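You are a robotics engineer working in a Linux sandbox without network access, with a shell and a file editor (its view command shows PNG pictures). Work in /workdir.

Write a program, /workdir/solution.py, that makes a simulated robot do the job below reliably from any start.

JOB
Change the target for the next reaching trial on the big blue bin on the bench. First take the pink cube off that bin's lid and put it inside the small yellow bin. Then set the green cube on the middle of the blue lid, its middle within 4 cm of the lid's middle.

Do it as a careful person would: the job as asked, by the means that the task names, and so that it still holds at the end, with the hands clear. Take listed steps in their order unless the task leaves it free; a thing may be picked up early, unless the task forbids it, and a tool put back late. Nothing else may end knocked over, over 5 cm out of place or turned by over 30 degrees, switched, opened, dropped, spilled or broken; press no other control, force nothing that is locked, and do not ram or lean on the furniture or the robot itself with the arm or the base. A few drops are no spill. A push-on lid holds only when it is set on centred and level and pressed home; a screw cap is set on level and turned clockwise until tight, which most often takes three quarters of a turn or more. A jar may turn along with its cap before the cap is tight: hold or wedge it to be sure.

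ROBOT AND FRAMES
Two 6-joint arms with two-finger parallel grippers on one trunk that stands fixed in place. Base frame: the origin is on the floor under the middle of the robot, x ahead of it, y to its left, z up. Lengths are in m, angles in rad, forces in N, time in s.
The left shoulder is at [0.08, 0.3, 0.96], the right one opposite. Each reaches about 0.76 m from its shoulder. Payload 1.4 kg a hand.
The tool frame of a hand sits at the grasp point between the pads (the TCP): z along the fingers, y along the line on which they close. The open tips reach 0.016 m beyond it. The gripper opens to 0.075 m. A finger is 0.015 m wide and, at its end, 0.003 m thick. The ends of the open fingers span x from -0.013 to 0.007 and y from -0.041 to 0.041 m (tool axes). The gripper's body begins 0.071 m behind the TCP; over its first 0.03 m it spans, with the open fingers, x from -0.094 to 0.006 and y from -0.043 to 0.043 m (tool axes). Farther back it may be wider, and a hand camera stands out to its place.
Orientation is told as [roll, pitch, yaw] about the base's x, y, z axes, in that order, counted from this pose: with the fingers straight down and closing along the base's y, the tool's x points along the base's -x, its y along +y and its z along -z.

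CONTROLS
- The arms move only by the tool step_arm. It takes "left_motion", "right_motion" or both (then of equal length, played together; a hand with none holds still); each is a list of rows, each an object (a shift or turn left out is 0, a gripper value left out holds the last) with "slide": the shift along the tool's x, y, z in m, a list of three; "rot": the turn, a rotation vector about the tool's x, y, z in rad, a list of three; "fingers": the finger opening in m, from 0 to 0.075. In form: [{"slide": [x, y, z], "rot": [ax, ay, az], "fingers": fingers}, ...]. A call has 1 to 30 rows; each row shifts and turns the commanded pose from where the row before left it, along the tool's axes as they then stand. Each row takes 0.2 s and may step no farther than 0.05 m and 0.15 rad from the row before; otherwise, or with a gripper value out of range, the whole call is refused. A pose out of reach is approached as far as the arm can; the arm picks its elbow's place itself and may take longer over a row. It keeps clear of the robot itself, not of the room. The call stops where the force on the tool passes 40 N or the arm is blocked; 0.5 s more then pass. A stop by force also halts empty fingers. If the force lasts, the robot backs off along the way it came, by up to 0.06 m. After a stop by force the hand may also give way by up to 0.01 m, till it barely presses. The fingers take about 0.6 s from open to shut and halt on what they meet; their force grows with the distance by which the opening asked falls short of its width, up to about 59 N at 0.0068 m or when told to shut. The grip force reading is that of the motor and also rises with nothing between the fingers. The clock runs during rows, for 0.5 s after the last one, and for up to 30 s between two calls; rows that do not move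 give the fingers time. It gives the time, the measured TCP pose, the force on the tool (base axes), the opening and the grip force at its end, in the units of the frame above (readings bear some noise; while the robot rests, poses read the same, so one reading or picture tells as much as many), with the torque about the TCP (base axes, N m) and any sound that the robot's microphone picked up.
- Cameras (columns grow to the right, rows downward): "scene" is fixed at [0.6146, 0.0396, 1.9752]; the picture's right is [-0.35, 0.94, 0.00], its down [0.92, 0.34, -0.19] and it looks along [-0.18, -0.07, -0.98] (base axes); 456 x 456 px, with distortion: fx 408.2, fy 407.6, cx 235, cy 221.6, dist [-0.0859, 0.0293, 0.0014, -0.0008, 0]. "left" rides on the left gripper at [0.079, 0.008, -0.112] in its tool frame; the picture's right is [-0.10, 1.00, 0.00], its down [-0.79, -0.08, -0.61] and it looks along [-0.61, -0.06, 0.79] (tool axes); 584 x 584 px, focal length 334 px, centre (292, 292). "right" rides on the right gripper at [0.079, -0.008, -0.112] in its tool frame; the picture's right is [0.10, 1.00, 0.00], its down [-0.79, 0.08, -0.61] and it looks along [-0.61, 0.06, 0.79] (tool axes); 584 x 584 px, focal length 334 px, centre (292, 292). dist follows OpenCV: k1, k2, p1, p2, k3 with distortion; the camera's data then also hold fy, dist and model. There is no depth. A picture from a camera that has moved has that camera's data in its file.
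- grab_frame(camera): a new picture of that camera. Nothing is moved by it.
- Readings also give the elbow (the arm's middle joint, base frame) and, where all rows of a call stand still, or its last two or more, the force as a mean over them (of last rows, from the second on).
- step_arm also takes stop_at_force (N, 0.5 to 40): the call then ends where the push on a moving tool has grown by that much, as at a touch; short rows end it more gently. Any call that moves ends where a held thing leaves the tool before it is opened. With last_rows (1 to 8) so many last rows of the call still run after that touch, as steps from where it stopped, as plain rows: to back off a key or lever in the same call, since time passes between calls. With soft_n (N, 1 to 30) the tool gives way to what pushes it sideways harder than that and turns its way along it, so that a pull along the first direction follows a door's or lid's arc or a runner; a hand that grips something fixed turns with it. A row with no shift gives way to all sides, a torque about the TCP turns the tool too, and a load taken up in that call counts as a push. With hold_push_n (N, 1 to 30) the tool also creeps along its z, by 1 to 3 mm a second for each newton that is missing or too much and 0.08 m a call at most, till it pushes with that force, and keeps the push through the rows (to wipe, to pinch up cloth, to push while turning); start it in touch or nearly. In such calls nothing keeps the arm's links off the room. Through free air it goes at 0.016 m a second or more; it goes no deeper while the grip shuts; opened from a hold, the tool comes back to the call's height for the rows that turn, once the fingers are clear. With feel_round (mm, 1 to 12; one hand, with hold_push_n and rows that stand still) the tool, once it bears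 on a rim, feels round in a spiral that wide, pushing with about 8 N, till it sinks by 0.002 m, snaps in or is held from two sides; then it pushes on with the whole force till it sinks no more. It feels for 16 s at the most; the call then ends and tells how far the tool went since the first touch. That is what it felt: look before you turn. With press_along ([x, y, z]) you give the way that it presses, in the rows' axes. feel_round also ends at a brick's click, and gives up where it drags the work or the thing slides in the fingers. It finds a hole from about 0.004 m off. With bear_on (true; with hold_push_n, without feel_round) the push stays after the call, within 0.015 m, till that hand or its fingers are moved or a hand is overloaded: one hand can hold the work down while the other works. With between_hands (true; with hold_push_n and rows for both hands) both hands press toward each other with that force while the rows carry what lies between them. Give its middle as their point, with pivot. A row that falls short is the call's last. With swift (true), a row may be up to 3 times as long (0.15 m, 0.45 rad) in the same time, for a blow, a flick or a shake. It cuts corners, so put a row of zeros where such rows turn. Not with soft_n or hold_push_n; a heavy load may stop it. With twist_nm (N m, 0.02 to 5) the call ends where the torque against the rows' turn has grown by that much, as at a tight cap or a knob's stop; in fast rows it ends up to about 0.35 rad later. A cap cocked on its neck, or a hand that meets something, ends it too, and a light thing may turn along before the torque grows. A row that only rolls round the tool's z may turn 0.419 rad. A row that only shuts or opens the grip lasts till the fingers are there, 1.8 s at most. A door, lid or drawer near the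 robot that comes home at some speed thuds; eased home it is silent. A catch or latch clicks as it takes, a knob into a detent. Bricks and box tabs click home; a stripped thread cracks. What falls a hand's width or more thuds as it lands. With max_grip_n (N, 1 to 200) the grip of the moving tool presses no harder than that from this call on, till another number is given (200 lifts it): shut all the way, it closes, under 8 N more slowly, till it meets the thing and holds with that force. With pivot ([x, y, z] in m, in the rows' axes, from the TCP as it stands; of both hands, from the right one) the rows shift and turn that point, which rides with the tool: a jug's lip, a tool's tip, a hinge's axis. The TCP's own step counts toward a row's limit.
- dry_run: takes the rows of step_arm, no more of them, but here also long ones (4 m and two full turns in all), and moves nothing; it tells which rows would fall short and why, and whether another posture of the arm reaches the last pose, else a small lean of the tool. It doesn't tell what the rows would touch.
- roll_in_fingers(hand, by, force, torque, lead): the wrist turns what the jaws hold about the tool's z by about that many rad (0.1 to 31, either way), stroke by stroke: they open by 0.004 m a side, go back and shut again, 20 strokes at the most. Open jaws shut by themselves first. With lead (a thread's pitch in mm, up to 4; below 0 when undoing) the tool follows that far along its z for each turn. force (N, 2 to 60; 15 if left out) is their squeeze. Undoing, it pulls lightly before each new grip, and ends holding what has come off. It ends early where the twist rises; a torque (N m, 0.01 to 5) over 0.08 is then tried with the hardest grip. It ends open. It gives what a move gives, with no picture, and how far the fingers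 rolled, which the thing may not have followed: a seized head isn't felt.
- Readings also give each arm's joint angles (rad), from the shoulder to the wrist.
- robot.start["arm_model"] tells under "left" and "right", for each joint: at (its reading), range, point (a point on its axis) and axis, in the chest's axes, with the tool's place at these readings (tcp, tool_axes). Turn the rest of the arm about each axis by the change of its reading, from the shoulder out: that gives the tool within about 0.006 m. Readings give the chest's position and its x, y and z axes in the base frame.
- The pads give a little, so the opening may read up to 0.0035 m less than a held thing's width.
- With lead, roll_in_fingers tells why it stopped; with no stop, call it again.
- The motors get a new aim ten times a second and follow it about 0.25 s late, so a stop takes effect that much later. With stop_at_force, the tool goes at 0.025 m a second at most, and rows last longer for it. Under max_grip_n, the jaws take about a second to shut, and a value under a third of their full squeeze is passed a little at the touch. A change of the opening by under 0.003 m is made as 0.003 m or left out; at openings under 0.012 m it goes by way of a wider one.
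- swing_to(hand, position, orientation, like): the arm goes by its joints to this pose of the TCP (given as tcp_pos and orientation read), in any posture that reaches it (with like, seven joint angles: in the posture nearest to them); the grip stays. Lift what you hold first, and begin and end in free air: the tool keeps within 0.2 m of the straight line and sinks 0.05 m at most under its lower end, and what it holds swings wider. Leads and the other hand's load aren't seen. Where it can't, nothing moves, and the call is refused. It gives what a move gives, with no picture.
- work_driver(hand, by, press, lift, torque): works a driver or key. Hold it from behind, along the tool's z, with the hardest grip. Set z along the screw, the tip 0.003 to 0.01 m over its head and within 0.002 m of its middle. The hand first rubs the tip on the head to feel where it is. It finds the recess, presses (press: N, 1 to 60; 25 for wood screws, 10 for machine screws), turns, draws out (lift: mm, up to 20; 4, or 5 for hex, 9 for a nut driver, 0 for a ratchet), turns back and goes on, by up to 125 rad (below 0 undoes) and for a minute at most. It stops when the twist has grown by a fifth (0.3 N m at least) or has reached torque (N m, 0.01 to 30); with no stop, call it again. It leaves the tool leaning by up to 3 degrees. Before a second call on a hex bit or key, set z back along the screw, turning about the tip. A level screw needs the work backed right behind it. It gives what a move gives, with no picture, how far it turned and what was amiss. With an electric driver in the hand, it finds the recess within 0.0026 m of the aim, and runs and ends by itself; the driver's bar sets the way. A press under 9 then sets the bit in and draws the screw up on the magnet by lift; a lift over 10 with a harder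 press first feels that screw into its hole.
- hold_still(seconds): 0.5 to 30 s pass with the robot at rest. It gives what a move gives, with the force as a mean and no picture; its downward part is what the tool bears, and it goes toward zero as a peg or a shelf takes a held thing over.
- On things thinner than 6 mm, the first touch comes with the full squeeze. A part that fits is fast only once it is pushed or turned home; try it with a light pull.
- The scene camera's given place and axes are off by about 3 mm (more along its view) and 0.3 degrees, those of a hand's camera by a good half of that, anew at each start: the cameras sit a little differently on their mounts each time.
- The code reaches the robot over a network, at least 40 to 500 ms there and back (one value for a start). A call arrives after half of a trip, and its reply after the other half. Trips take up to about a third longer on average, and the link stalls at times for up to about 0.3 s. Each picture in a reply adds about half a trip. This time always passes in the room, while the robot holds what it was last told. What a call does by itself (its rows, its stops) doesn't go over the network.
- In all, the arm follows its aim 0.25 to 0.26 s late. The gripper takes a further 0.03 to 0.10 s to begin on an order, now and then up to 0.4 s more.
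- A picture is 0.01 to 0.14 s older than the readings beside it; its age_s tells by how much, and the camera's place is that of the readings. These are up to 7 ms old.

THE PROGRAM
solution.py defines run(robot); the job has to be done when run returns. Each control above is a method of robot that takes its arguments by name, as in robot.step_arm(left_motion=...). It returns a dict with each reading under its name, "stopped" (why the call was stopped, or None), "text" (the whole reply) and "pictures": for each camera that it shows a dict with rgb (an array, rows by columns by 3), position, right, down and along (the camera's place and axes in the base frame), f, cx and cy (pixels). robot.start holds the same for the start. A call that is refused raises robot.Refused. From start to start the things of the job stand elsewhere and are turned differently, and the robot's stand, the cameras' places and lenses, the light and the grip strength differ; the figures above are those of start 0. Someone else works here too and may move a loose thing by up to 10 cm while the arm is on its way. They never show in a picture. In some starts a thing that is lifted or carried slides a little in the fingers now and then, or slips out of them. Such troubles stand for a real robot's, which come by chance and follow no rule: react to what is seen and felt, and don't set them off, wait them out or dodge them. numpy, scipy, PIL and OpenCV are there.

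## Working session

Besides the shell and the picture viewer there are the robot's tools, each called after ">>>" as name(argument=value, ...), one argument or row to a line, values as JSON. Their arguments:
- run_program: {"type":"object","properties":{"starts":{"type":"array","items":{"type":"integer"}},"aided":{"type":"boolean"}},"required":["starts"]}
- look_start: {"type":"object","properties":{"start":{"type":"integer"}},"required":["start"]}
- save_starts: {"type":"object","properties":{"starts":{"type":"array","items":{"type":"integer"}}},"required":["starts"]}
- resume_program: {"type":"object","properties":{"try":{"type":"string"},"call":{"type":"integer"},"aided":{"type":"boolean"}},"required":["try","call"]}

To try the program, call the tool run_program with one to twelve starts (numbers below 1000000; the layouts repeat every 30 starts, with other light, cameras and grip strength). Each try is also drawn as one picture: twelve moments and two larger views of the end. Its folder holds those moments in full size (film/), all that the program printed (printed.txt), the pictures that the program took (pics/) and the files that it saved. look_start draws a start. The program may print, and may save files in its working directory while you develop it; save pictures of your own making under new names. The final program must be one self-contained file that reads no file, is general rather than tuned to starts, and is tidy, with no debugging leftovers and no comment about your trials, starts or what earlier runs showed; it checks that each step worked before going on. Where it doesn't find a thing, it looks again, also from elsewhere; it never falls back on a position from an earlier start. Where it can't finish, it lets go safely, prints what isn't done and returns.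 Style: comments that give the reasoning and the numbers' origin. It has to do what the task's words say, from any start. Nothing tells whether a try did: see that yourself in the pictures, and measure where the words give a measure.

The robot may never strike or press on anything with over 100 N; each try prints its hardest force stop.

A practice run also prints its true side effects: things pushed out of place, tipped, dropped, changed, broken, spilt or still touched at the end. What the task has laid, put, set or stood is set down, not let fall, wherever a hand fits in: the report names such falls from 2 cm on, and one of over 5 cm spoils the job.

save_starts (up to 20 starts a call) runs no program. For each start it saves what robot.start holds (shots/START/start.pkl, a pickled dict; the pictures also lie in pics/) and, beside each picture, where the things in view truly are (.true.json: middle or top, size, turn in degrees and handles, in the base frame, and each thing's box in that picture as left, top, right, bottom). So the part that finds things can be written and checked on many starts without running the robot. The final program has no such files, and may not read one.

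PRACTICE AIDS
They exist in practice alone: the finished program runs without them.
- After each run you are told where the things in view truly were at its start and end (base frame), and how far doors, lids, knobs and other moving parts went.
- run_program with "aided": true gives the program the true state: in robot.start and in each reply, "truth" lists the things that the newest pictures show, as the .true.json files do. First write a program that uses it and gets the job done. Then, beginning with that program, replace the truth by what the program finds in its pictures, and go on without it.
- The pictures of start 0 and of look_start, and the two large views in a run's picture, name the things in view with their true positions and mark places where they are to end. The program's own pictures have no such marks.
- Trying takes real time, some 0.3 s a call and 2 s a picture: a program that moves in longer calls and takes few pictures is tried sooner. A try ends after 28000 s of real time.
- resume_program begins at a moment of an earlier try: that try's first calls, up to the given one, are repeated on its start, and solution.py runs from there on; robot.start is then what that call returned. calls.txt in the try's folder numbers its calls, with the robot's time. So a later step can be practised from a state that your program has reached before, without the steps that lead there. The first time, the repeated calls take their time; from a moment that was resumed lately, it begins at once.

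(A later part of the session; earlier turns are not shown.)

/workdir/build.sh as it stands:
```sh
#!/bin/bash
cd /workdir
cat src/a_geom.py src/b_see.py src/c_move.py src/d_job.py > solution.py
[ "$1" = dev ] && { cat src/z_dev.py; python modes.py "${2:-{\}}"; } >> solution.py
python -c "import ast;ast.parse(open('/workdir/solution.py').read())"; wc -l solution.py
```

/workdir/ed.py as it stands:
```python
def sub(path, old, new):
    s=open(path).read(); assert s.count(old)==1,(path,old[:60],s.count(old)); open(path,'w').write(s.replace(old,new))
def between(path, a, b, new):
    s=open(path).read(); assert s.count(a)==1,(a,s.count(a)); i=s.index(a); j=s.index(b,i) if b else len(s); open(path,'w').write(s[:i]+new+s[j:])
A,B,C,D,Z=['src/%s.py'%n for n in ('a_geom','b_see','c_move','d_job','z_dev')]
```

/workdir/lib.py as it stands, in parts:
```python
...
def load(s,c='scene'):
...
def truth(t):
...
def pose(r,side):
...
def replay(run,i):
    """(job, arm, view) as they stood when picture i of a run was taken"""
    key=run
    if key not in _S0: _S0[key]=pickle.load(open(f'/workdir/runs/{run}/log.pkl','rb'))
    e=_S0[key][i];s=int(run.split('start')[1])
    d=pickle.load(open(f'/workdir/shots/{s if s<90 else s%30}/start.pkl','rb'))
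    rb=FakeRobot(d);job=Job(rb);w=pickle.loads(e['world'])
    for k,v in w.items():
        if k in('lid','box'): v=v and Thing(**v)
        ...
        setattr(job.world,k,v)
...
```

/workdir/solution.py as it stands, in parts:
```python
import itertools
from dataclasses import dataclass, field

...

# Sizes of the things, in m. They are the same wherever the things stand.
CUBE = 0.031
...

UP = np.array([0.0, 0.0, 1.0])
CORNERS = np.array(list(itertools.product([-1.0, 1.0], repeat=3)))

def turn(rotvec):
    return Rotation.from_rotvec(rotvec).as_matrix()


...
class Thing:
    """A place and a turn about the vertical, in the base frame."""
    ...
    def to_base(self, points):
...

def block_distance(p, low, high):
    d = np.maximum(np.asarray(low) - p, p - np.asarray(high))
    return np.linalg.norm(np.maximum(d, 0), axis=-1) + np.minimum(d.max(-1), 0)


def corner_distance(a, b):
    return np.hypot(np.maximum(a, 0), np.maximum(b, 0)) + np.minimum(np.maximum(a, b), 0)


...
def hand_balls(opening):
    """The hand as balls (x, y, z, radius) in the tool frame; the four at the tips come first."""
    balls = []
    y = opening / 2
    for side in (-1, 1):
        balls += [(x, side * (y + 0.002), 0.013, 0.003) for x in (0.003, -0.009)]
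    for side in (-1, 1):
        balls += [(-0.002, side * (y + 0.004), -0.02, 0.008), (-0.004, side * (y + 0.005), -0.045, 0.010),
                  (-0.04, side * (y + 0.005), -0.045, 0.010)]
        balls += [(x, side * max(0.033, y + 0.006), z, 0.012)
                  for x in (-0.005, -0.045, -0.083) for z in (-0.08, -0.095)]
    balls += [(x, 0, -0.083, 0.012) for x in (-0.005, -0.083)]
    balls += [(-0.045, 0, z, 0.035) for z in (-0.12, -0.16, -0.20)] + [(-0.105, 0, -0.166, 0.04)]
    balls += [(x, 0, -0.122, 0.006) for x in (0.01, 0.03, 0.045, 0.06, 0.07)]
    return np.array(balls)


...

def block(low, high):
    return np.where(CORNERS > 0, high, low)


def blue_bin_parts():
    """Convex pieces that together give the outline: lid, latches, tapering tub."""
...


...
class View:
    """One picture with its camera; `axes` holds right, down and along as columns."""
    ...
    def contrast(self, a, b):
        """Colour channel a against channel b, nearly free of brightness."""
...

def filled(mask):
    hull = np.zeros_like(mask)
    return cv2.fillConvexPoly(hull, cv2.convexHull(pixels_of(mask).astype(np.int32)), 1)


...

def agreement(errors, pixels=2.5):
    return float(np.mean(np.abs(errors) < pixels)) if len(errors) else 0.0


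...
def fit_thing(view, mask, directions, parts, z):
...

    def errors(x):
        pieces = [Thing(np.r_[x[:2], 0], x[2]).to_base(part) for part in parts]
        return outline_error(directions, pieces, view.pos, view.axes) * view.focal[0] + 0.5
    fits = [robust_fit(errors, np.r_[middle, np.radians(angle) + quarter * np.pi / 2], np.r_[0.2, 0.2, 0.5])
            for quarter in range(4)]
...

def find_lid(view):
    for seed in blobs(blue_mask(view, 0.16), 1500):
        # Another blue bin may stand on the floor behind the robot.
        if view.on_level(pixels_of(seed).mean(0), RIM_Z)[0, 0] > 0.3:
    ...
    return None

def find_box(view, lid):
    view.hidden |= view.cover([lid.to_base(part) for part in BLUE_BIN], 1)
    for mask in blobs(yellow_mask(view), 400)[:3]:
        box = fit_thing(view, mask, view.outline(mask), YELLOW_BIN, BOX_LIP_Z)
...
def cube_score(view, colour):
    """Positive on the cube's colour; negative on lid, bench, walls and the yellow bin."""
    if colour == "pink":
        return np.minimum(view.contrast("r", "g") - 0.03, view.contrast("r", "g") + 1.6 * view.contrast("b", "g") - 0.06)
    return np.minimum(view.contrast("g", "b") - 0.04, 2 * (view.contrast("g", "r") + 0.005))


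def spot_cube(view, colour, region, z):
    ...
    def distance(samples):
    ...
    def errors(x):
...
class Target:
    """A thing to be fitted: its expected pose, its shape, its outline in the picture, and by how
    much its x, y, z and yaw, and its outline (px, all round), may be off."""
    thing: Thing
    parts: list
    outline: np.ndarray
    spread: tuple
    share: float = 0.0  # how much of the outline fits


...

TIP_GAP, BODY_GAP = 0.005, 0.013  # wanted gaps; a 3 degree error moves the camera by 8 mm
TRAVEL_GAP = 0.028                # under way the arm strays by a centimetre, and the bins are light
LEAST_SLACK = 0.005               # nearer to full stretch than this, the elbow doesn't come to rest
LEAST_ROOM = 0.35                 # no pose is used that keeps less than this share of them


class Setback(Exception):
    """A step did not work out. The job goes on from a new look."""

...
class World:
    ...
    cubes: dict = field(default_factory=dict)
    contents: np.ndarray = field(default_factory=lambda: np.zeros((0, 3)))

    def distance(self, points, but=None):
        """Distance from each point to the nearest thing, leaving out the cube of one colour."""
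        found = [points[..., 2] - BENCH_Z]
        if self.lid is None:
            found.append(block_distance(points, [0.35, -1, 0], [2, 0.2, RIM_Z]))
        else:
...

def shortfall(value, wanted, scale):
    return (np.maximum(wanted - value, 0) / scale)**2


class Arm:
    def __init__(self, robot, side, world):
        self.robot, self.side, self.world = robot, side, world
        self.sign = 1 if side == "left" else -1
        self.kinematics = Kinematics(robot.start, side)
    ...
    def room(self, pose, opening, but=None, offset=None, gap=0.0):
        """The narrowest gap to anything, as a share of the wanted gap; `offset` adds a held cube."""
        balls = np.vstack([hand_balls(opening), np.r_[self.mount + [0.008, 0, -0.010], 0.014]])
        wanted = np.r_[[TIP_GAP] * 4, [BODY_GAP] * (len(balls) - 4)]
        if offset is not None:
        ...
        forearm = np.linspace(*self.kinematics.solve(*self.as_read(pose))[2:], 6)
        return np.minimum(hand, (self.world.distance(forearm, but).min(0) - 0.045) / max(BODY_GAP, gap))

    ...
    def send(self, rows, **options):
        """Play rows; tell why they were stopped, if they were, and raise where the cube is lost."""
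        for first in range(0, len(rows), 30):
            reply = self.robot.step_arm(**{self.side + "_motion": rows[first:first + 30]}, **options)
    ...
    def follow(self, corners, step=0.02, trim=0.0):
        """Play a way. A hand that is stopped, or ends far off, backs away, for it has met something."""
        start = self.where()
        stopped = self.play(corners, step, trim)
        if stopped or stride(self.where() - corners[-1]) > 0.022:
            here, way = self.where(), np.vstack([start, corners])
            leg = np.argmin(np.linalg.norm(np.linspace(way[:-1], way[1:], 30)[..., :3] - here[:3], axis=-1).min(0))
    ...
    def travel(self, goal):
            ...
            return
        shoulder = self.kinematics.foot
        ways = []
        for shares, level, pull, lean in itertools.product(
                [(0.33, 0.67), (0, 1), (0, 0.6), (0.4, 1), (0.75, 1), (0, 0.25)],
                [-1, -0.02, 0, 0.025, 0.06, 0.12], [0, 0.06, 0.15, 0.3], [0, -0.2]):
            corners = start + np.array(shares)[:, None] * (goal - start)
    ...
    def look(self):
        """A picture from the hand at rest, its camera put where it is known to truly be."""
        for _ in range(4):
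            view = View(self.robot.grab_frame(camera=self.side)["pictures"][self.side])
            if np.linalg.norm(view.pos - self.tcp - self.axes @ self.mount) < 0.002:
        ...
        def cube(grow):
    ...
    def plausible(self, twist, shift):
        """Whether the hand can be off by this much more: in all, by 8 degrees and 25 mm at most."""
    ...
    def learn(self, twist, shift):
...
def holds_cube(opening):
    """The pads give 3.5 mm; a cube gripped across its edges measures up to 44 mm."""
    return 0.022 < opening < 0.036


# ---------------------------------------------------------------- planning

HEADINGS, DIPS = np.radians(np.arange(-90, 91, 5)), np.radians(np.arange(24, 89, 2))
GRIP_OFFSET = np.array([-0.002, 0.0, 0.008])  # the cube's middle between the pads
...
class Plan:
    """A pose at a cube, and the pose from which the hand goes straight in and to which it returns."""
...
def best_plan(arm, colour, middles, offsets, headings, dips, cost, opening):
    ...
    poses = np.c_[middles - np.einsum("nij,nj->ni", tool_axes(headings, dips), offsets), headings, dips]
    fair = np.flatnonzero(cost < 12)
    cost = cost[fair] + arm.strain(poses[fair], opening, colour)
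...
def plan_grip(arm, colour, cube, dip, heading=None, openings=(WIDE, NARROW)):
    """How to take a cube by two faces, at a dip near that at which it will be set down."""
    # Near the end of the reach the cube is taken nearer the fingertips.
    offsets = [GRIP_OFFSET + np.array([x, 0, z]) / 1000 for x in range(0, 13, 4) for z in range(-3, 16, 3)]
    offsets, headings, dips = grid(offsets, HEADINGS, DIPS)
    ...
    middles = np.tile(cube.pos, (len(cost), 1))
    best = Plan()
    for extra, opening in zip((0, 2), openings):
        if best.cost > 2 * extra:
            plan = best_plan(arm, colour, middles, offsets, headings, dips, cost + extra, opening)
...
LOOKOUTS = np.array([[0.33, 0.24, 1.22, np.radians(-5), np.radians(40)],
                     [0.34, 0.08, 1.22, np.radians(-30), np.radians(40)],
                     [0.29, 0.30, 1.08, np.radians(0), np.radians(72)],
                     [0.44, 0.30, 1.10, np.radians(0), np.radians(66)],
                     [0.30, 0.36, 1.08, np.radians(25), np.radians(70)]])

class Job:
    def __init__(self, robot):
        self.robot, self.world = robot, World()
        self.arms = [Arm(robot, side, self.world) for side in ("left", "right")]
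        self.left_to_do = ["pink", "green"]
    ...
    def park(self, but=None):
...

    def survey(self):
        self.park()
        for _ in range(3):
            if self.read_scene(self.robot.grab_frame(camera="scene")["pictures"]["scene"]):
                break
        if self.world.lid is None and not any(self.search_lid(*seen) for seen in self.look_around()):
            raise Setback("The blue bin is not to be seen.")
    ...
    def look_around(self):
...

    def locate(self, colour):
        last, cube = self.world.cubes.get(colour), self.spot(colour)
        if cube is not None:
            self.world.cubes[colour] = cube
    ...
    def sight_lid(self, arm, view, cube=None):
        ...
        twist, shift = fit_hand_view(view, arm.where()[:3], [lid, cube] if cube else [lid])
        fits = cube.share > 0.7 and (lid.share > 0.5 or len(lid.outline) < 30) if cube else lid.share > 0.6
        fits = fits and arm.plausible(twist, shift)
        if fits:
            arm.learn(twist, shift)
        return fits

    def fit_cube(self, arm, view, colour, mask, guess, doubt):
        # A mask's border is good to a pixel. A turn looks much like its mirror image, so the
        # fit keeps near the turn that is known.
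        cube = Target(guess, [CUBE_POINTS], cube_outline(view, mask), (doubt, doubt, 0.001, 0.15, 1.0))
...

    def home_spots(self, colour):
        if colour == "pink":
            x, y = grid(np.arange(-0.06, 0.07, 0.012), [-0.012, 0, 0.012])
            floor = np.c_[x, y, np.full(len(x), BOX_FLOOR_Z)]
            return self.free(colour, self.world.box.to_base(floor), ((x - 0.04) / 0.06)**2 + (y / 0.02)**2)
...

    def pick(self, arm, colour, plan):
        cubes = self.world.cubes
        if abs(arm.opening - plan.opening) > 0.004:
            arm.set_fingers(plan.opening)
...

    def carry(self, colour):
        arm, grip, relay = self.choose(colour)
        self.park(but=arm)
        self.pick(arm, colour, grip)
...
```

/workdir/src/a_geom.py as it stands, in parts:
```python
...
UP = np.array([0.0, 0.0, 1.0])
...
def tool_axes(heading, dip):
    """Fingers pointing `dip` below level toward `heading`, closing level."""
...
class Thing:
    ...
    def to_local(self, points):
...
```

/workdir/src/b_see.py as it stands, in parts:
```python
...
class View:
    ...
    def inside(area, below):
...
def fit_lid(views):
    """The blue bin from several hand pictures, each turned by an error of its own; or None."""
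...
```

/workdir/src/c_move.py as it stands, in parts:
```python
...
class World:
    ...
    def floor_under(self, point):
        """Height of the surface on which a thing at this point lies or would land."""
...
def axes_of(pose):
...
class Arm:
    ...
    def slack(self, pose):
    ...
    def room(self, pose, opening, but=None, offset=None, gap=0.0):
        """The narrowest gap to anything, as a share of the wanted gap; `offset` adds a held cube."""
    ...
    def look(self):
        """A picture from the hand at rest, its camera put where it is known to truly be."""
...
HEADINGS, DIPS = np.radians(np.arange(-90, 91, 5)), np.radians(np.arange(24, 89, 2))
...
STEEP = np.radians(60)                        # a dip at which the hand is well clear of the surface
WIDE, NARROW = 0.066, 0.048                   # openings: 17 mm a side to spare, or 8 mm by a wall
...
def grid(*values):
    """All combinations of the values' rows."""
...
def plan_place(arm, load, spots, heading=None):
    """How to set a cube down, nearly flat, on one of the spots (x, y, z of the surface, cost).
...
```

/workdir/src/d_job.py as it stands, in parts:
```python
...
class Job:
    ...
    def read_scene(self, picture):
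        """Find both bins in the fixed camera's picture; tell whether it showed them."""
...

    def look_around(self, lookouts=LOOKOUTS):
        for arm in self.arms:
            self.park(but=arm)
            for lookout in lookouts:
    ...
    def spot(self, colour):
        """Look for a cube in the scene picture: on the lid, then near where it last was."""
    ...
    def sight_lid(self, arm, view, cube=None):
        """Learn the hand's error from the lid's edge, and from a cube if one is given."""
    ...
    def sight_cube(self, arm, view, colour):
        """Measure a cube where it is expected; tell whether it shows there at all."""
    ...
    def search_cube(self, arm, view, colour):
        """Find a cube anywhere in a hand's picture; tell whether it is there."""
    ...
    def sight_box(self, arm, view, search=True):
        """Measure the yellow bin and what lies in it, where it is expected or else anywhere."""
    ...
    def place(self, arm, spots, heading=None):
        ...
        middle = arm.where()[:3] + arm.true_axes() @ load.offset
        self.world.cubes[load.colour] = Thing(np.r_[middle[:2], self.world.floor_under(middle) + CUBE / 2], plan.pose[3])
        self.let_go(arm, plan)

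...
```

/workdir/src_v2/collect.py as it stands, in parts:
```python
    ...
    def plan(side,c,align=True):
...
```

```bash
cd /workdir && python - <<'E'
from ed import *
sub(A,'''import itertools
from dataclasses''','''"""Put the pink cube from the blue bin's lid into the yellow bin, then the green cube on the lid's middle.

The job runs in rounds. Each begins with both hands parked and a picture from the fixed camera, and
makes the one move that this picture calls for. So every move is checked by the next round, and a
cube that was moved or has slipped is simply fetched from where it now is.

The hands truly lie up to 6 degrees and some millimetres off their readings. Before a cube is taken
or set down, the hand's own camera therefore measures that error, by fitting the known shapes of
bins and cube to their outlines. Poses are chosen with a model of the arm's reach and of the hand's
shape, because the lid is high and near the end of the reach. Where no one arm reaches both the cube
and its place, the other arm first brings it to a corner of the lid that both reach.
"""
import itertools
from dataclasses''')
between(A,'# Sizes of the things','UP = np.array','''# Measured sizes of the things and heights over the floor, in m. Their places come from the pictures.
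CUBE = 0.031
BENCH_Z = 0.760
LID_Z, RIM_Z = 1.038, 1.065           # the lid's sunken face and its rim
COLLAR_Z = 1.0                        # the lower edge of the blue bin's collar, just under the lid
LID_HALF, LID_CORNER = np.array([0.201, 0.300]), 0.060
BOX_HALF = np.array([0.117, 0.075])   # "box" is the yellow bin; its +x end is the low one
BOX_FLOOR_Z, BOX_LIP_Z, BOX_TOP_Z = 0.764, 0.832, 0.887

''')
sub(A,'''def turn(rotvec):
    return Rotation.from_rotvec(rotvec).as_matrix()
''','''# ---------------------------------------------------------------- geometry

def turn(vector):
    return Rotation.from_rotvec(vector).as_matrix()
''')
sub(A,'''def block_distance(p, low, high):
''','''def block_distance(p, low, high):
    """Distance of points from a block; like all distances here, negative inside."""
''')
sub(A,'''def corner_distance(a, b):
''','''def corner_distance(a, b):
    """Distance from a square corner, given the distances from its two faces."""
''')
sub(A,'''    """The hand as balls (x, y, z, radius) in the tool frame; the four at the tips come first."""
    balls = []
    y = opening / 2
    for side in (-1, 1):
        balls += [(x, side * (y + 0.002), 0.013, 0.003) for x in (0.003, -0.009)]
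    for side in (-1, 1):
        balls += [(-0.002, side * (y + 0.004), -0.02, 0.008), (-0.004, side * (y + 0.005), -0.045, 0.010),
                  (-0.04, side * (y + 0.005), -0.045, 0.010)]
        balls += [(x, side * max(0.033, y + 0.006), z, 0.012)
                  for x in (-0.005, -0.045, -0.083) for z in (-0.08, -0.095)]
    balls += [(x, 0, -0.083, 0.012) for x in (-0.005, -0.083)]
    balls += [(-0.045, 0, z, 0.035) for z in (-0.12, -0.16, -0.20)] + [(-0.105, 0, -0.166, 0.04)]
    balls += [(x, 0, -0.122, 0.006) for x in (0.01, 0.03, 0.045, 0.06, 0.07)]
    return np.array(balls)
''','''    """The hand as balls (x, y, z, radius) in the tool frame; the four at the tips come first.

    Fingers and body follow the robot's description, the wrist and the camera's stalk its pictures.
    """
    y = opening / 2
    tips = [(x, side * (y + 0.002), 0.013, 0.003) for side in (-1, 1) for x in (0.003, -0.009)]
    fingers = [(x, side * (y + out), z, radius) for side in (-1, 1) for x, out, z, radius
               in [(-0.002, 0.004, -0.02, 0.008), (-0.004, 0.005, -0.045, 0.010), (-0.04, 0.005, -0.045, 0.010)]]
    body = [(x, side * max(0.033, y + 0.006), z, 0.012)
            for side in (-1, 1) for x in (-0.005, -0.045, -0.083) for z in (-0.08, -0.095)]
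    body += [(x, 0, -0.083, 0.012) for x in (-0.005, -0.083)]
    wrist = [(-0.045, 0, z, 0.035) for z in (-0.12, -0.16, -0.20)] + [(-0.105, 0, -0.166, 0.04)]
    stalk = [(x, 0, -0.122, 0.006) for x in (0.01, 0.03, 0.045, 0.06, 0.07)]
    return np.array(tips + fingers + body + wrist + stalk)
''')

sub(B,'''def blue_bin_parts():''','''def blue_bin_parts():''')
sub(B,'''def block(low, high):
''','''def block(low, high):
''')
sub(B,'''def agreement(errors, pixels=2.5):
''','''def agreement(errors, pixels=2.5):
    """The share of an outline that lies within so many pixels of the fitted shape."""
''')
sub(B,'''def filled(mask):
''','''def filled(mask):
    """The convex hull of a mask."""
''')
sub(B,'''    def errors(x):
        pieces = [Thing(np.r_[x[:2], 0], x[2]).to_base(part) for part in parts]
''','''    def errors(x):
        pieces = [Thing(np.r_[x[:2], 0], x[2]).to_base(part) for part in parts]
        # The middles of a mask's border pixels lie half a pixel inside its edge.
''')
sub(B,'''def find_lid(view):
    for seed in''','''def find_lid(view):
    """The blue bin in the fixed camera: a strongly blue patch, grown over the paler glare round it."""
    for seed in''')
sub(B,'''def find_box(view, lid):
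''','''def find_box(view, lid):
    """The yellow bin in the fixed camera, from which the blue bin may hide a part of it."""
''')
sub(B,'''    """Positive on the cube's colour; negative on lid, bench, walls and the yellow bin."""
    if colour == "pink":
        return np.minimum(view.contrast("r", "g") - 0.03, view.contrast("r", "g") + 1.6 * view.contrast("b", "g") - 0.06)
''','''    """Positive on the cube's colour; negative on lid, bench, walls and the yellow bin."""
    if colour == "pink":
        # Wood is as red as the cube, but lacks its blue.
        redness = view.contrast("r", "g")
        return np.minimum(redness - 0.03, redness + 1.6 * view.contrast("b", "g") - 0.06)
''')
sub(B,'''    """A thing to be fitted: its expected pose, its shape, its outline in the picture, and by how
    much its x, y, z and yaw, and its outline (px, all round), may be off."""
    thing: Thing
    parts: list
    outline: np.ndarray
    spread: tuple
    share: float = 0.0  # how much of the outline fits
''','''    """A thing to be fitted to a hand's picture."""
    thing: Thing         # where it is expected; after the fit, where it is
    parts: list          # its shape, as convex pieces
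    outline: np.ndarray  # directions along its border in the picture
    spread: tuple        # how far its x, y, z and yaw, and its border (px, all round), may be off
    share: float = 0.0   # how much of the outline fits
''')

between(C,'TIP_GAP, BODY_GAP','class Setback','''TIP_GAP, BODY_GAP = 0.005, 0.013  # wanted gaps; a 3 degree error moves the camera by 8 mm
LEAST_ROOM = 0.35                 # no pose is used that keeps less than this share of those gaps
TRAVEL_GAP = 0.028                # under way the arm strays by a centimetre, and the bins are light
LEAST_SLACK = 0.005               # nearer to full stretch than this, the elbow doesn't come to rest
FOREARM_RADIUS = 0.045


''')
sub(C,"(self.world.distance(forearm, but).min(0) - 0.045) / max(BODY_GAP, gap))","(self.world.distance(forearm, but).min(0) - FOREARM_RADIUS) / max(BODY_GAP, gap))")
sub(C,'''        if self.lid is None:
            found.append(''','''        if self.lid is None:  # until it is found, it may stand anywhere on its side of the bench
            found.append(''')
sub(C,'''    contents: np.ndarray = field(default_factory=lambda: np.zeros((0, 3)))
''','''    contents: np.ndarray = field(default_factory=lambda: np.zeros((0, 3)))  # in the yellow bin's frame
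''')
sub(C,'''def shortfall(value, wanted, scale):
''','''def shortfall(value, wanted, scale):
    """A cost that is 0 from the wanted value on, and 1 where `scale` is missing."""
''')
sub(C,'''class Arm:
''','''class Arm:
    """One arm: where its hand truly is, what it holds, and how it gets about."""

''')
sub(C,'''        balls = np.vstack([hand_balls(opening), np.r_[self.mount + [0.008, 0, -0.010], 0.014]])
''','''        camera = np.r_[self.mount + [0.008, 0, -0.010], 0.014]  # its housing, behind the lens
        balls = np.vstack([hand_balls(opening), camera])
''')
sub(C,'''        """Play rows; tell why they were stopped, if they were, and raise where the cube is lost."""
''','''        """Play rows, 30 a call; tell why they were stopped, if they were, and raise where the cube is lost."""
''')
sub(C,'''        """Play a way. A hand that is stopped, or ends far off, backs away, for it has met something."""
''','''        """Play a way. A hand that is stopped, or ends far off, backs away, for it has met something.

        Far off is twice the centimetre by which the soft joints may rest below their aim.
        """
''')
sub(C,'''        shoulder = self.kinematics.foot
        ways = []
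''','''        shoulder = self.kinematics.foot
        ways = []
        # The corners lie at some share of the straight way, raised over its ends (or not: -1), drawn
        # toward the shoulder, and with the fingers leaning flatter. The first way is the straight one.
''')
sub(C,'''        for _ in range(4):
            view = View(''','''        for _ in range(4):  # the picture shows the last readings' pose only once the arm rests
            view = View(''')
sub(C,'''    """The pads give 3.5 mm; a cube gripped across its edges measures up to 44 mm."""
''','''    """Whether the jaws hold a cube by its faces. The pads give 3.5 mm; gripped askew it is 36 to 44 mm wide."""
''')
sub(C,'''# ---------------------------------------------------------------- planning
''','''# ---------------------------------------------------------------- planning
# Costs are sums of (deviation / what is tolerable)^2. Below 3 a way is good; above 12 it is a last resort.
''')
sub(C,'''    fair = np.flatnonzero(cost < 12)''','''    fair = np.flatnonzero(cost < 12)''')
sub(C,'''    """How to take a cube by two faces, at a dip near that at which it will be set down."""
    # Near the end of the reach the cube is taken nearer the fingertips.
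''','''    """How to take a cube by two faces, at a dip near that at which it will be set down."""
    # Near the end of the reach the cube is taken nearer the fingertips, which still cover 14 mm of it.
''')
sub(C,'''    best = Plan()
    for extra, opening''','''    best = Plan()
    # The narrow opening costs extra, and is only tried where the wide one does badly.
    for extra, opening''')

sub(D,'''        fits = cube.share > 0.7 and (lid.share > 0.5 or len(lid.outline) < 30) if cube else lid.share > 0.6
        fits = fits and arm.plausible(twist, shift)
        if fits:
            arm.learn(twist, shift)
        return fits
''','''        if cube:  # close to a cube the fingers may hide most of the lid's edge
            fits = cube.share > 0.7 and (lid.share > 0.5 or len(lid.outline) < 30)
        else:
            fits = lid.share > 0.6
        if not (fits and arm.plausible(twist, shift)):
            return False
        arm.learn(twist, shift)
        return True
''')
sub(D,'''        self.park()
        return True


    def attend''','''        self.park()
        return True

    def attend''')
sub(D,'''class Job:
''','''class Job:
    """Both arms, what they know of the things, and the steps of the job."""

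''')
sub(D,'''    def survey(self):
''','''    def survey(self):
        """Find both bins: with the fixed camera or, failing that, with the hands' cameras."""
''')
sub(D,'''    def look_around(self, lookouts=LOOKOUTS):
''','''    def look_around(self, lookouts=LOOKOUTS):
        """Yield an arm and its picture from one lookout after the other."""
''')
sub(D,'''    def locate(self, colour):
''','''    def locate(self, colour):
        """Find a cube: with the fixed camera or, failing that, with the hands' cameras."""
''')
sub(D,'''    def fit_cube(self, arm, view, colour, mask, guess, doubt):
''','''    def fit_cube(self, arm, view, colour, mask, guess, doubt):
        """Measure a standing cube that is within about `doubt` of the guess; tell whether it fits."""
''')
sub(D,'''    def home_spots(self, colour):
        if colour == "pink":
''','''    def home_spots(self, colour):
        if colour == "pink":
            # Along the bin's middle line, best toward its low end: the hand then clears the back wall.
''')
sub(D,'''    def pick(self, arm, colour, plan):
''','''    def pick(self, arm, colour, plan):
        """Look at the cube from the standoff, plan anew for what is seen, take it and lift it."""
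''')
sub(D,'''    def carry(self, colour):
''','''    def carry(self, colour):
        """Bring a cube to its place, or to where the other arm can take it from."""
''')
E
./build.sh; awk 'length>120{print FILENAME": "FNR": "length}' src/[a-d]_*.py; python -m pyflakes solution.py 2>&1 | head
```

```text
1367 solution.py
src/d_job.py: 321: 121
python3.13: No module named pyflakes
```

```bash
cd /workdir && python - <<'E'
from ed import *
sub(C,"Below 3 a way is good; above 12 it is a last resort.","Below 3 a way is good; no grip that costs 12 is tried.")
sub(D,'''        self.world.cubes[load.colour] = Thing(np.r_[middle[:2], self.world.floor_under(middle) + CUBE / 2], plan.pose[3])
''','''        middle[2] = self.world.floor_under(middle) + CUBE / 2
        self.world.cubes[load.colour] = Thing(middle, plan.pose[3])
''')
E
cat > t50.py <<'E'
from lib import *
import traceback,warnings,random
warnings.simplefilter('error')
rng=np.random.default_rng(int(sys.argv[1]));random.seed(int(sys.argv[1]))
runs=[r[5:] for r in glob.glob('runs/01[0-5]_*')];pics=[]
for run in random.sample(runs,14):
    L=pickle.load(open(f'runs/{run}/log.pkl','rb'));pics+=[(run,i) for i,e in enumerate(L) if 'world' in e]
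t=time.time();n=0;errs={}
while time.time()-t<240:
    run,i=random.choice(pics);job,arm,e=replay(run,i);r2,i2=random.choice(pics);e2=replay(r2,i2)[2]
    T,Bx,_=truth(load(int(run.split('start')[1]))[1]);w=job.world;w.lid=w.lid or T;w.box=w.box or Bx
    kind=rng.integers(6);rgb=e2['pic']['rgb']
    rgb=[rgb,rgb[::-1],rgb[...,::-1],np.zeros_like(rgb),rng.integers(0,255,rgb.shape).astype(np.uint8),np.full_like(rgb,255)*np.uint8(rng.random(3)>.5)][kind]
    pic=dict(e['pic'],rgb=np.ascontiguousarray(rgb));job.robot.grab_frame=lambda camera:{'pictures':{camera:pic}}
    for c in('pink','green'): w.cubes.setdefault(c,Thing(arm.tcp+rng.normal(0,.05,3),0.))
    sc=dict(load(3)[0]['pictures']['scene'],rgb=cv2.resize(pic['rgb'],(456,456)))
    for name,f in dict(look=lambda:arm.look(),cube=lambda:job.sight_cube(arm,arm.look(),'pink'),search=lambda:job.search_cube(arm,arm.look(),'green'),box=lambda:job.sight_box(arm,arm.look(),search=rng.random()<.15),lid=lambda:job.sight_lid(arm,arm.look()),fl=lambda:fit_lid([arm.look()]*3),scene=lambda:(job.read_scene(sc),job.spot('pink'),job.spot('green'))).items():
        try: f()
        except Exception as x:
            k=(name,traceback.format_exc().strip().split('\n')[-1][:100],[l.strip() for l in traceback.format_exc().split('\n') if '<string>' in l][-1:][0] if '<string>' in traceback.format_exc() else '');errs[k]=errs.get(k,0)+1
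    n+=1
print(n);[print(k,v) for k,v in errs.items()]
E
(python t50.py 1 & python t50.py 2; wait) 2>&1 | tail -30
```

```text
  File "/workdir/lib.py", line 27, in replay
    d=pickle.load(open(f'/workdir/shots/{s if s<90 else s%30}/start.pkl','rb'))
ResourceWarning: unclosed file <_io.BufferedReader name='/workdir/shots/20/start.pkl'>
Exception ignored in: <_io.FileIO name='/workdir/shots/5/start.pkl' mode='rb' closefd=True>
Traceback (most recent call last):
  File "/workdir/lib.py", line 27, in replay
    d=pickle.load(open(f'/workdir/shots/{s if s<90 else s%30}/start.pkl','rb'))
ResourceWarning: unclosed file <_io.BufferedReader name='/workdir/shots/5/start.pkl'>
Exception ignored in: <_io.FileIO name='/workdir/shots/20/start.pkl' mode='rb' closefd=True>
Traceback (most recent call last):
  File "/workdir/lib.py", line 5, in load
    d=pickle.load(open(f'/workdir/shots/{s}/start.pkl','rb'));t=json.load(open(f'/workdir/shots/{s}/pics/000_{c}.true.json'))['things']
ResourceWarning: unclosed file <_io.BufferedReader name='/workdir/shots/20/start.pkl'>
Exception ignored in: <_io.FileIO name='/workdir/shots/20/pics/000_scene.true.json' mode='rb' closefd=True>
Traceback (most recent call last):
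  File "/workdir/lib.py", line 5, in load
    d=pickle.load(open(f'/workdir/shots/{s}/start.pkl','rb'));t=json.load(open(f'/workdir/shots/{s}/pics/000_{c}.true.json'))['things']
ResourceWarning: unclosed file <_io.TextIOWrapper name='/workdir/shots/20/pics/000_scene.true.json' mode='r' encoding='UTF-8'>
Exception ignored in: <_io.FileIO name='/workdir/shots/3/start.pkl' mode='rb' closefd=True>
Traceback (most recent call last):
  File "/workdir/lib.py", line 5, in load
    d=pickle.load(open(f'/workdir/shots/{s}/start.pkl','rb'));t=json.load(open(f'/workdir/shots/{s}/pics/000_{c}.true.json'))['things']
ResourceWarning: unclosed file <_io.BufferedReader name='/workdir/shots/3/start.pkl'>
Exception ignored in: <_io.FileIO name='/workdir/shots/3/pics/000_scene.true.json' mode='rb' closefd=True>
Traceback (most recent call last):
  File "/workdir/lib.py", line 5, in load
    d=pickle.load(open(f'/workdir/shots/{s}/start.pkl','rb'));t=json.load(open(f'/workdir/shots/{s}/pics/000_{c}.true.json'))['things']
ResourceWarning: unclosed file <_io.TextIOWrapper name='/workdir/shots/3/pics/000_scene.true.json' mode='r' encoding='UTF-8'>
93
109
```

```bash
cd /workdir && ./build.sh dev "{60:dict(blind=1),61:dict(blind=1),64:dict(blind=1),81:dict(blind=1),63:dict(drop=('pink','p[1]>0.15')),70:dict(drop=('pink','p[1]>0.19')),67:dict(drop=('pink','p[1]>0.15'))}"
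```

```text
1480 solution.py
```

>>> run_program(
  starts=[60,61,64,81,63,70,67],
  aided=true,
)

```text
start 60: the program ran to its end; ended at 241 s after 105 calls; force stops 0; side effects: none; picture: runs/016_start60/film.png
truly, at the start (base frame, m): cube middle [0.55, -0.08, 1.054], turned 0.0 degrees; cube bin middle [0.543, 0.224, 0.822], turned 77.0 degrees; cube middle [0.52, -0.3, 1.054], turned 0.0 degrees; rover bin lid panel top [0.61, -0.242, 1.035], turned 0.0 degrees; cube middle [0.491, 0.266, 0.779], turned -172.0 degrees; cube middle [0.478, 0.208, 0.779], turned 177.0 degrees; cube middle [0.537, 0.195, 0.779], turned 155.0 degrees; rover bin lid middle [0.61, -0.25, 1.049], turned 0.0 degrees; rover bin middle [0.61, -0.25, 0.91], turned 0.0 degrees
truly, at the end (base frame, m): cube middle [0.599, 0.213, 0.779], turned 65.0 degrees; cube bin middle [0.543, 0.224, 0.822], turned 78.0 degrees; cube middle [0.598, -0.253, 1.05], turned 10.0 degrees; rover bin lid panel top [0.61, -0.242, 1.035], turned 0.0 degrees; rover bin lid middle [0.61, -0.25, 1.049], turned 0.0 degrees; rover bin middle [0.61, -0.25, 0.91], turned 0.0 degrees; cube middle [0.491, 0.266, 0.779], turned -171.0 degrees
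Done: the pink cube is in the yellow bin and the green one on the middle of the lid.

start 61: the program ran to its end; ended at 285 s after 125 calls; force stops 0; side effects: none; picture: runs/016_start61/film.png
truly, at the start (base frame, m): cube middle [0.6, -0.03, 1.054], turned 0.0 degrees; cube bin middle [0.597, 0.317, 0.822], turned 113.0 degrees; cube middle [0.57, -0.25, 1.054], turned 0.0 degrees; rover bin lid panel top [0.66, -0.192, 1.035], turned 0.0 degrees; cube middle [0.554, 0.266, 0.779], turned -147.0 degrees; cube middle [0.609, 0.289, 0.779], turned -169.0 degrees; rover bin middle [0.66, -0.2, 0.91], turned 0.0 degrees; rover bin lid middle [0.66, -0.2, 1.049], turned 0.0 degrees
truly, at the end (base frame, m): cube middle [0.647, 0.335, 0.779], turned 37.0 degrees; cube bin middle [0.597, 0.317, 0.822], turned 113.0 degrees; cube middle [0.653, -0.208, 1.05], turned 25.0 degrees; rover bin lid panel top [0.66, -0.192, 1.035], turned 0.0 degrees
The left arm can't set the pink cube down there.
Done: the pink cube is in the yellow bin and the green one on the middle of the lid.

start 64: the program ran to its end; ended at 188 s after 79 calls; force stops 0; side effects: none; picture: runs/016_start64/film.png
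truly, at the start (base frame, m): cube middle [0.5, 0.02, 1.054], turned 0.0 degrees; cube bin middle [0.485, 0.331, 0.822], turned 98.0 degrees; cube middle [0.47, -0.2, 1.054], turned 0.0 degrees; rover bin lid panel top [0.56, -0.142, 1.035], turned 0.0 degrees; cube middle [0.43, 0.293, 0.779], turned -162.0 degrees; cube middle [0.421, 0.352, 0.779], turned -151.0 degrees; cube middle [0.489, 0.301, 0.779], turned 176.0 degrees; rover bin lid middle [0.56, -0.15, 1.049], turned 0.0 degrees
truly, at the end (base frame, m): cube middle [0.541, 0.336, 0.779], turned 21.0 degrees; cube bin middle [0.485, 0.331, 0.822], turned 98.0 degrees; cube middle [0.552, -0.149, 1.05], turned 16.0 degrees; rover bin lid panel top [0.56, -0.142, 1.035], turned 0.0 degrees; cube middle [0.421, 0.352, 0.779], turned -151.0 degrees; cube middle [0.43, 0.293, 0.779], turned -162.0 degrees; rover bin lid middle [0.56, -0.15, 1.049], turned 0.0 degrees; cube middle [0.489, 0.301, 0.779], turned 176.0 degrees
Done: the pink cube is in the yellow bin and the green one on the middle of the lid.

start 81: the program ran to its end; ended at 265 s after 111 calls; force stops 0; side effects: none; picture: runs/016_start81/film.png
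truly, at the start (base frame, m): cube middle [0.55, 0.02, 1.054], turned 0.0 degrees; cube bin middle [0.552, 0.284, 0.822], turned 84.0 degrees; cube middle [0.52, -0.2, 1.054], turned 0.0 degrees; rover bin lid panel top [0.61, -0.142, 1.035], turned 0.0 degrees; cube middle [0.489, 0.26, 0.779], turned -176.0 degrees; cube middle [0.495, 0.32, 0.779], turned -165.0 degrees; cube middle [0.549, 0.254, 0.779], turned 162.0 degrees
truly, at the end (base frame, m): cube middle [0.607, 0.279, 0.779], turned 72.0 degrees; cube bin middle [0.552, 0.284, 0.822], turned 84.0 degrees; cube middle [0.61, -0.163, 1.05], turned 22.0 degrees; rover bin lid panel top [0.61, -0.142, 1.035], turned 0.0 degrees; cube middle [0.495, 0.32, 0.779], turned -165.0 degrees
The left arm can't set the pink cube down there.
Done: the pink cube is in the yellow bin and the green one on the middle of the lid.

start 63: the program ran to its end; ended at 221 s after 80 calls; force stops 0; side effects: none; picture: runs/016_start63/film.png
truly, at the start (base frame, m): cube middle [0.55, -0.03, 1.054], turned 0.0 degrees; cube bin middle [0.548, 0.303, 0.822], turned 112.0 degrees; cube middle [0.52, -0.25, 1.054], turned 0.0 degrees; rover bin lid panel top [0.61, -0.192, 1.035], turned 0.0 degrees; cube middle [0.481, 0.309, 0.779], turned -137.0 degrees; cube middle [0.503, 0.253, 0.779], turned -148.0 degrees; cube middle [0.559, 0.275, 0.779], turned -170.0 degrees
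truly, at the end (base frame, m): cube middle [0.605, 0.328, 0.779], turned 105.0 degrees; cube bin middle [0.548, 0.303, 0.822], turned 112.0 degrees; cube middle [0.609, -0.207, 1.05], turned 14.0 degrees; rover bin lid panel top [0.61, -0.192, 1.035], turned 0.0 degrees; cube middle [0.481, 0.309, 0.779], turned -137.0 degrees; rover bin lid middle [0.61, -0.2, 1.049], turned 0.0 degrees
The pink cube slipped out of the fingers.
Done: the pink cube is in the yellow bin and the green one on the middle of the lid.

start 70: the program ran to its end; ended at 201 s after 76 calls; force stops 0; side effects: none; picture: runs/016_start70/film.png
truly, at the start (base frame, m): cube middle [0.55, -0.03, 1.054], turned 0.0 degrees; cube bin middle [0.54, 0.352, 0.822], turned 101.0 degrees; cube middle [0.52, -0.25, 1.054], turned 0.0 degrees; rover bin lid panel top [0.61, -0.192, 1.035], turned 0.0 degrees; cube middle [0.487, 0.311, 0.779], turned -159.0 degrees; cube middle [0.475, 0.369, 0.779], turned -148.0 degrees; cube middle [0.546, 0.323, 0.779], turned 179.0 degrees
truly, at the end (base frame, m): cube middle [0.601, 0.365, 0.779], turned 83.0 degrees; cube bin middle [0.54, 0.352, 0.822], turned 102.0 degrees; cube middle [0.61, -0.209, 1.05], turned 14.0 degrees; rover bin lid panel top [0.61, -0.192, 1.035], turned 0.0 degrees; cube middle [0.475, 0.369, 0.779], turned -147.0 degrees; rover bin lid middle [0.61, -0.2, 1.049], turned 0.0 degrees; cube middle [0.487, 0.311, 0.779], turned -158.0 degrees
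The pink cube slipped out of the fingers.
Done: the pink cube is in the yellow bin and the green one on the middle of the lid.

start 67: the program ran to its end; ended at 192 s after 69 calls; force stops 0; side effects: none; picture: runs/016_start67/film.png
truly, at the start (base frame, m): cube middle [0.6, -0.03, 1.054], turned 0.0 degrees; cube bin middle [0.588, 0.302, 0.822], turned 107.0 degrees; cube middle [0.57, -0.25, 1.054], turned 0.0 degrees; rover bin lid panel top [0.66, -0.192, 1.035], turned 0.0 degrees; cube middle [0.522, 0.313, 0.779], turned -142.0 degrees; cube middle [0.54, 0.255, 0.779], turned -153.0 degrees; cube middle [0.597, 0.273, 0.779], turned -175.0 degrees; rover bin middle [0.66, -0.2, 0.91], turned 0.0 degrees; rover bin lid middle [0.66, -0.2, 1.049], turned 0.0 degrees
truly, at the end (base frame, m): cube middle [0.652, 0.306, 0.779], turned -151.0 degrees; cube bin middle [0.589, 0.301, 0.822], turned 107.0 degrees; cube middle [0.653, -0.2, 1.05], turned 23.0 degrees; rover bin lid panel top [0.66, -0.192, 1.035], turned 0.0 degrees; cube middle [0.523, 0.312, 0.779], turned -142.0 degrees
The pink cube slipped out of the fingers.
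Done: the pink cube is in the yellow bin and the green one on the middle of the lid.
```

```bash
cd /workdir && for s in 61 81; do grep -B12 -A3 "can't set" runs/016_start$s/trace.txt | grep -v "learn\|PIC " | cut -c1-170; echo; done; for s in 63 70 67; do grep -A14 FORCED runs/016_start$s/trace.txt | grep -v "learn\|PIC \|  fit" | cut -c1-150; echo; done
```

```text
 126.9 #54 left go [579 299 1010 h20 d59] [644 333 933 h10 d56] err [-1.6 -1.   5.8] [ 0.5 -0.4] F [-5.7 -1.8 -0.8] op 30.7 sl 16
 126.9 #55    held [-0.2 -0.  -1.4]
 126.9 #55    fit 1.00/193 [-0.9  0.5  0. ] [ 0.3 -0.2  1. ]
 126.9 #55    box True [598.  315.5   0. ] 22 7
 130.4 #56 left go [613 330 928 h10 d62] [604 329 924 h10 d64] err [ 0.3 -0.1 -7.5] [-0.2  0.5] F [8.1 0.9 1.3] op 30.7 sl 25
 130.4 #57    held [ 2.7 -0.  -6.4]
 130.4 #57    fit 1.00/152 [0.1 0.1 0. ] [-0.1  0.2  0.5]
 130.4 #57    box True [599.1 313.5   0. ] 21 20
 130.4 #57 place SETBACK The left arm can't set the pink cube down there.
 138.1 #58 left go [533 90 1141 h-5 d37] [509 10 1141 h-10 d28] [509 10 1116 h-10 d28] err [ 1.6 -1.5 -6.9] [0. 1.] F [ 3.6 -3.6  1.9] op 30.7 sl 62
 138.1 #59    held [ 1.  -0.  -2.7]

  68.9 #29 left go [546 74 1113 h-75 d22] err [-1.8 -0.2  3.5] [0.2 0.1] F [-11.9  -1.4  -6. ] op 66.0 sl 14
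  70.8 #30 left go [551 53 1086 h-75 d25] err [-3.4  1.8  8.9] [-0.1 -0.8] F [-1.5  1.   0. ] op 66.0 sl 13
  73.2 #31 left go [557 31 1059 h-75 d28] err [ 1.3 -0.7  1.1] [-0.2  0.1] F [ 4.3 -0.4  3.1] op 66.0 sl 10
  76.8 #32 left fingers 0.0 -> 30.7 12.2
  79.2 #33 left go [546 74 1113 h-75 d22] err [ 2.  -1.5 -9.6] [0.  0.7] F [-4.  -0.4 -3.8] op 30.7 sl 14
  79.2 #33 PICKED pink [-0.6 -0.  13.7]
  85.2 #34 left go [509 151 1128 h-52 d35] [500 217 1128 h-29 d48] [518 281 1030 h-7 d60] err [-2.3 -1.1  5.3] [-0.4 -0.5] F [-2.2  0.2 -0.2] op 30.7 sl 37
  85.2 #35    held [-9.7 -0.  11.3]
  85.2 #35    fit 0.96/155 [-0.2 -0.6  0.1] [-0.2 -0.2  0.2]
  85.2 #35    box True [550.2 279.2  -0. ] -8 7
  85.2 #35 place SETBACK The left arm can't set the pink cube down there.
  91.2 #36 left go [478 204 1112 h-10 d53] [468 126 1112 h-12 d48] [483 34 1112 h-15 d42] err [-3.2  2.8  1.6] [-0.2  0.5] F [-3.1  3.8 -3.4] op 30.7 sl 15
  91.2 #37    held [-10.8  -0.   13.5]

  86.7 #31 FORCED DROP at [ 467.6  157.  1101.1]
  94.6 #32   !! None ['heard: thud']
  95.6 #33 play SETBACK The pink cube slipped out of the fingers.
  95.6 #33 follow SETBACK The pink cube slipped out of the fingers.
  95.6 #33 travel SETBACK The pink cube slipped out of the fingers.
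  95.6 #33 place SETBACK The pink cube slipped out of the fingers.
 101.6 #34 left go [348 333 1115 h11 d58] [270 450 1120 h30 d60] err [-0.8 -0.1 -1.3] [ 0.4 -0.3] F [-0.3 -0.1 -2.1] op 0.0 sl 18
 101.6 #35 scene True ([609.0, -203.0], 0) ([549.0, 300.0], 22)
 107.6 #36 left go [284 397 1144 h22 d55] [330 240 1220 h-5 d40] err [-2.5  1.7  0.4] [ 0.3 -0.4] F [0.  0.3 0.8] op 0.0 sl 16
 111.6 #38 left go [335 145 1220 h-20 d40] [340 80 1220 h-30 d40] err [-1.8  3.4  2. ] [ 0.8 -0.6] F [-1.4  1.7 -4.7] op 0.0 sl 18
 117.7 #40 left go [302 246 1115 h-7 d52] [290 300 1080 h0 d61] [290 300 1080 h0 d72] err [ 0.  -0.9  0.3] [ 0.2 -0.7] F [-3.7 -0.6 -3.8] op 0.0 sl 8

  84.6 #33 FORCED DROP at [ 474.5  200.3 1090.7]
  92.6 #34   !! None ['heard: thud']
  93.6 #35 play SETBACK The pink cube slipped out of the fingers.
  93.6 #35 follow SETBACK The pink cube slipped out of the fingers.
  93.6 #35 travel SETBACK The pink cube slipped out of the fingers.
  93.6 #35 place SETBACK The pink cube slipped out of the fingers.
  99.0 #36 left go [320 387 1115 h18 d58] [270 450 1120 h30 d60] err [ 0.4  0.2 -1.9] [ 0.4 -0.1] F [-1.7 -1.6 -4.2] op 0.0 sl 9
  99.0 #37 scene True ([610.0, -205.0], 180) ([542.0, 347.0], 11)
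  99.0 #37 located pink [437.8 214.6 775.5] vs truth [ 1.8 -2.4  0.5] yaw 12
  99.0 #37 CHOOSE pink left cost 4.4 [426 212 783 h15 d42] relay None
 108.0 #38 left fingers 0.066 -> 65.7 0.0
 113.3 #39 left go [291 386 1067 h26 d55] [354 192 913 h15 d42] err [ 2.2 -0.7  5.6] [ 0.  -0.4] F [-0.1  0.5  2.4] op 65.7 sl 70

  79.8 #28 FORCED DROP at [ 513.5  169.4 1091.9]
  87.6 #29   !! None ['heard: thud']
  88.5 #30 play SETBACK The pink cube slipped out of the fingers.
  88.5 #30 follow SETBACK The pink cube slipped out of the fingers.
  88.5 #30 travel SETBACK The pink cube slipped out of the fingers.
  88.5 #30 place SETBACK The pink cube slipped out of the fingers.
  94.0 #31 left go [448 240 1102 h11 d53] [270 450 1120 h30 d60] err [ 2.7  1.7 -3.5] [0.  0.1] F [ 0.1 -1.2 -2.4] op 0.0 sl 15
  94.0 #32 scene True ([657.0, -196.0], -180) ([580.0, 304.0], 18)
  94.0 #32 located pink [472.2 174.1 775.5] vs truth [-6.8  1.1  0.5] yaw -3
  94.0 #32 CHOOSE pink left cost 1.5 [463 173 782 h5 d44] relay None
 100.1 #33 left fingers 0.066 -> 65.7 0.2
 105.5 #34 left go [388 167 912 h5 d44] err [0.3 2.5 1. ] [-0.1  0.1] F [-0.3  1.7  1.1] op 65.7 sl 76
```

```bash
cd /workdir && grep -B5 "can't set" runs/016_start{61,81}/trace.txt | grep PIC; grep -n "PIC" runs/016_start61/trace.txt | grep '#57'; grep -n "PIC" runs/016_start81/trace.txt | grep '#35'; cat > t51.py <<'E'
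from lib import *
run,i=sys.argv[1],int(sys.argv[2])
job,arm,e=replay(run,i);v=arm.look();job.sight_box(arm,v);ld=arm.load;w=job.world
print(ld.offset*1e3,np.degrees(ld.dip),w.contents*1e3,w.lid.pos*1e3,np.degrees(w.lid.yaw))
sp=job.home_spots('pink');print(sp[1::3,3])
spots,h,d=grid(sp,HEADINGS,DIPS);tilt=d-ld.dip;mid=spots[:,:3]+np.outer(CUBE/2*(np.cos(tilt)+abs(np.sin(tilt))),UP)
cost=spots[:,3]+(tilt/.25)**2+99*(abs(tilt)>np.radians(33))+((d-STEEP)/.6)**2
P=np.c_[mid-tool_axes(h,d)@ld.offset,h,d];ok=cost<40
P,cost,spots=P[ok],cost[ok],spots[ok];room=arm.room(P,NARROW,'pink');sl=arm.slack(P)
for k in np.argsort(-np.minimum(room,sl*100)+cost*.001)[:5]:
    b=np.vstack([hand_balls(NARROW),np.r_[arm.mount+[.008,0,-.01],.014]]);pts=P[k,:3]+b[:,:3]@axes_of(P[k]).T;g=w.distance(pts,'pink')-b[:,3]
    print(w.box.to_local(spots[k,:3])*1e3,np.degrees(P[k,3:]),'cost %.1f room %.2f slack %.0f'%(cost[k],room[k],sl[k]*1e3),'tight',b[np.argmin(g)]*1e3,'%.1f'%(g.min()*1e3))
print(plan_place(arm,ld,sp))
E
```

```text
runs/016_start61/trace.txt- 130.4 #57 PIC 20 left
runs/016_start81/trace.txt-  85.2 #35 PIC 13 left
102: 130.4 #57 PIC 20 left
56:  85.2 #35 PIC 13 left
```

```bash
cd /workdir && python t51.py 016_start61 20; python t51.py 016_start81 13; grep -E "CHOOSE|located|scene|cube pink" runs/016_start81/trace.txt | head -14 | cut -c1-150
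```

```text
[ 2.7 -0.  -6.3] 38.335049209462674 [[-10.  -30.  779.5]
 [-10.  -20.  779.5]
 [  0.  -40.  779.5]
 [  0.  -30.  779.5]
 [  0.  -20.  779.5]
 [ 10.  -40.  779.5]
 [ 10.  -30.  779.5]
 [-50.  -40.  779.5]
 [-50.  -30.  779.5]
 [-40.  -40.  779.5]
 [-20.  -40.  779.5]
 [-20.  -20.  779.5]
 [-10.  -40.  779.5]
 [-10.  -30.  779.5]
 [-10.  -20.  779.5]
 [  0.  -40.  779.5]
 [  0.  -30.  779.5]
 [  0.  -20.  779.5]
 [ 10.  -40.  779.5]
 [ 10.  -30.  779.5]] [ 657.9 -211.3    0. ] -1.3462028759452038
[ 8.1  8.4 10.9 14.8 14.7 14.5 11.3  5.6  1.7  0.1  0.1]
[ 60.   0. 764.] [ 5. 36.] cost 0.6 room 0.16 slack 113 tight [  3. -26.  13.   3.] 1.5
[ 60.   0. 764.] [10. 36.] cost 0.6 room 0.16 slack 112 tight [  3. -26.  13.   3.] 1.5
[ 60.   0. 764.] [25. 36.] cost 0.6 room 0.16 slack 102 tight [  3. -26.  13.   3.] 1.5
[ 60.   0. 764.] [20. 36.] cost 0.6 room 0.16 slack 106 tight [  3. -26.  13.   3.] 1.5
[ 60.   0. 764.] [15. 36.] cost 0.6 room 0.16 slack 110 tight [  3. -26.  13.   3.] 1.5
Plan(cost=inf, pose=None, standoff=None, opening=0.066, cube=None)
[-13.1  -0.   17.5] 27.978835092262194 [[-10.  -30.  779.5]
 [-10.  -20.  779.5]
 [  0.  -40.  779.5]
 [  0.  -30.  779.5]
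 [  0.  -20.  779.5]
 [ 10.  -40.  779.5]
 [ 10.  -30.  779.5]] [ 617.1 -160.6    0. ] -1.5254435841104477
[ 2.8  2.9  6.2 11.4 14.7 14.5 11.3  5.6  1.7  0.1  0.1]
[-48.  12. 764.] [80. 60.] cost 7.5 room 0.16 slack 49 tight [  3. -26.  13.   3.] 1.0
[-48.  12. 764.] [85. 60.] cost 7.5 room 0.16 slack 39 tight [  3. -26.  13.   3.] 2.0
[  0.  12. 764.] [80. 60.] cost 10.9 room 0.16 slack 20 tight [  10.    0. -122.    6.] 2.1
[  0.  12. 764.] [85. 60.] cost 10.9 room 0.16 slack 11 tight [  10.    0. -122.    6.] 2.1
[-12.  12. 764.] [80. 60.] cost 11.1 room 0.16 slack 32 tight [  3. -26.  13.   3.] 1.4
Plan(cost=inf, pose=None, standoff=None, opening=0.066, cube=None)
   0.0 #0 scene False
   7.7 #3 PIC 0 scene
   7.7 #3 scene False
   7.7 #4 PIC 1 scene
   7.7 #4 scene False
   7.7 #5 PIC 2 scene
   7.7 #5 scene False
  53.0 #23    cube pink False
  57.5 #25    cube pink True [ 567.3   22.7 1053.5] -1 in tool [ -7.4  75.4 280.5] vs truth [17.3  2.7 -0.5] yaw -1
  57.5 #25 located pink [ 567.3   22.7 1053.5] vs truth [17.3  2.7 -0.5] yaw -1
  57.5 #25 CHOOSE pink left cost 11.7 [562 38 1059 h-70 d26] relay None
  66.2 #28    cube pink True [ 560.6   18.1 1054.4] -3 in tool [50.3 -6.  81.1] vs truth [10.6 -1.9  0.4] yaw -3
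 106.5 #44 PIC 16 scene
 106.5 #44 scene False ([617.0, -161.0], -2) ([550.0, 279.0], -8)
```

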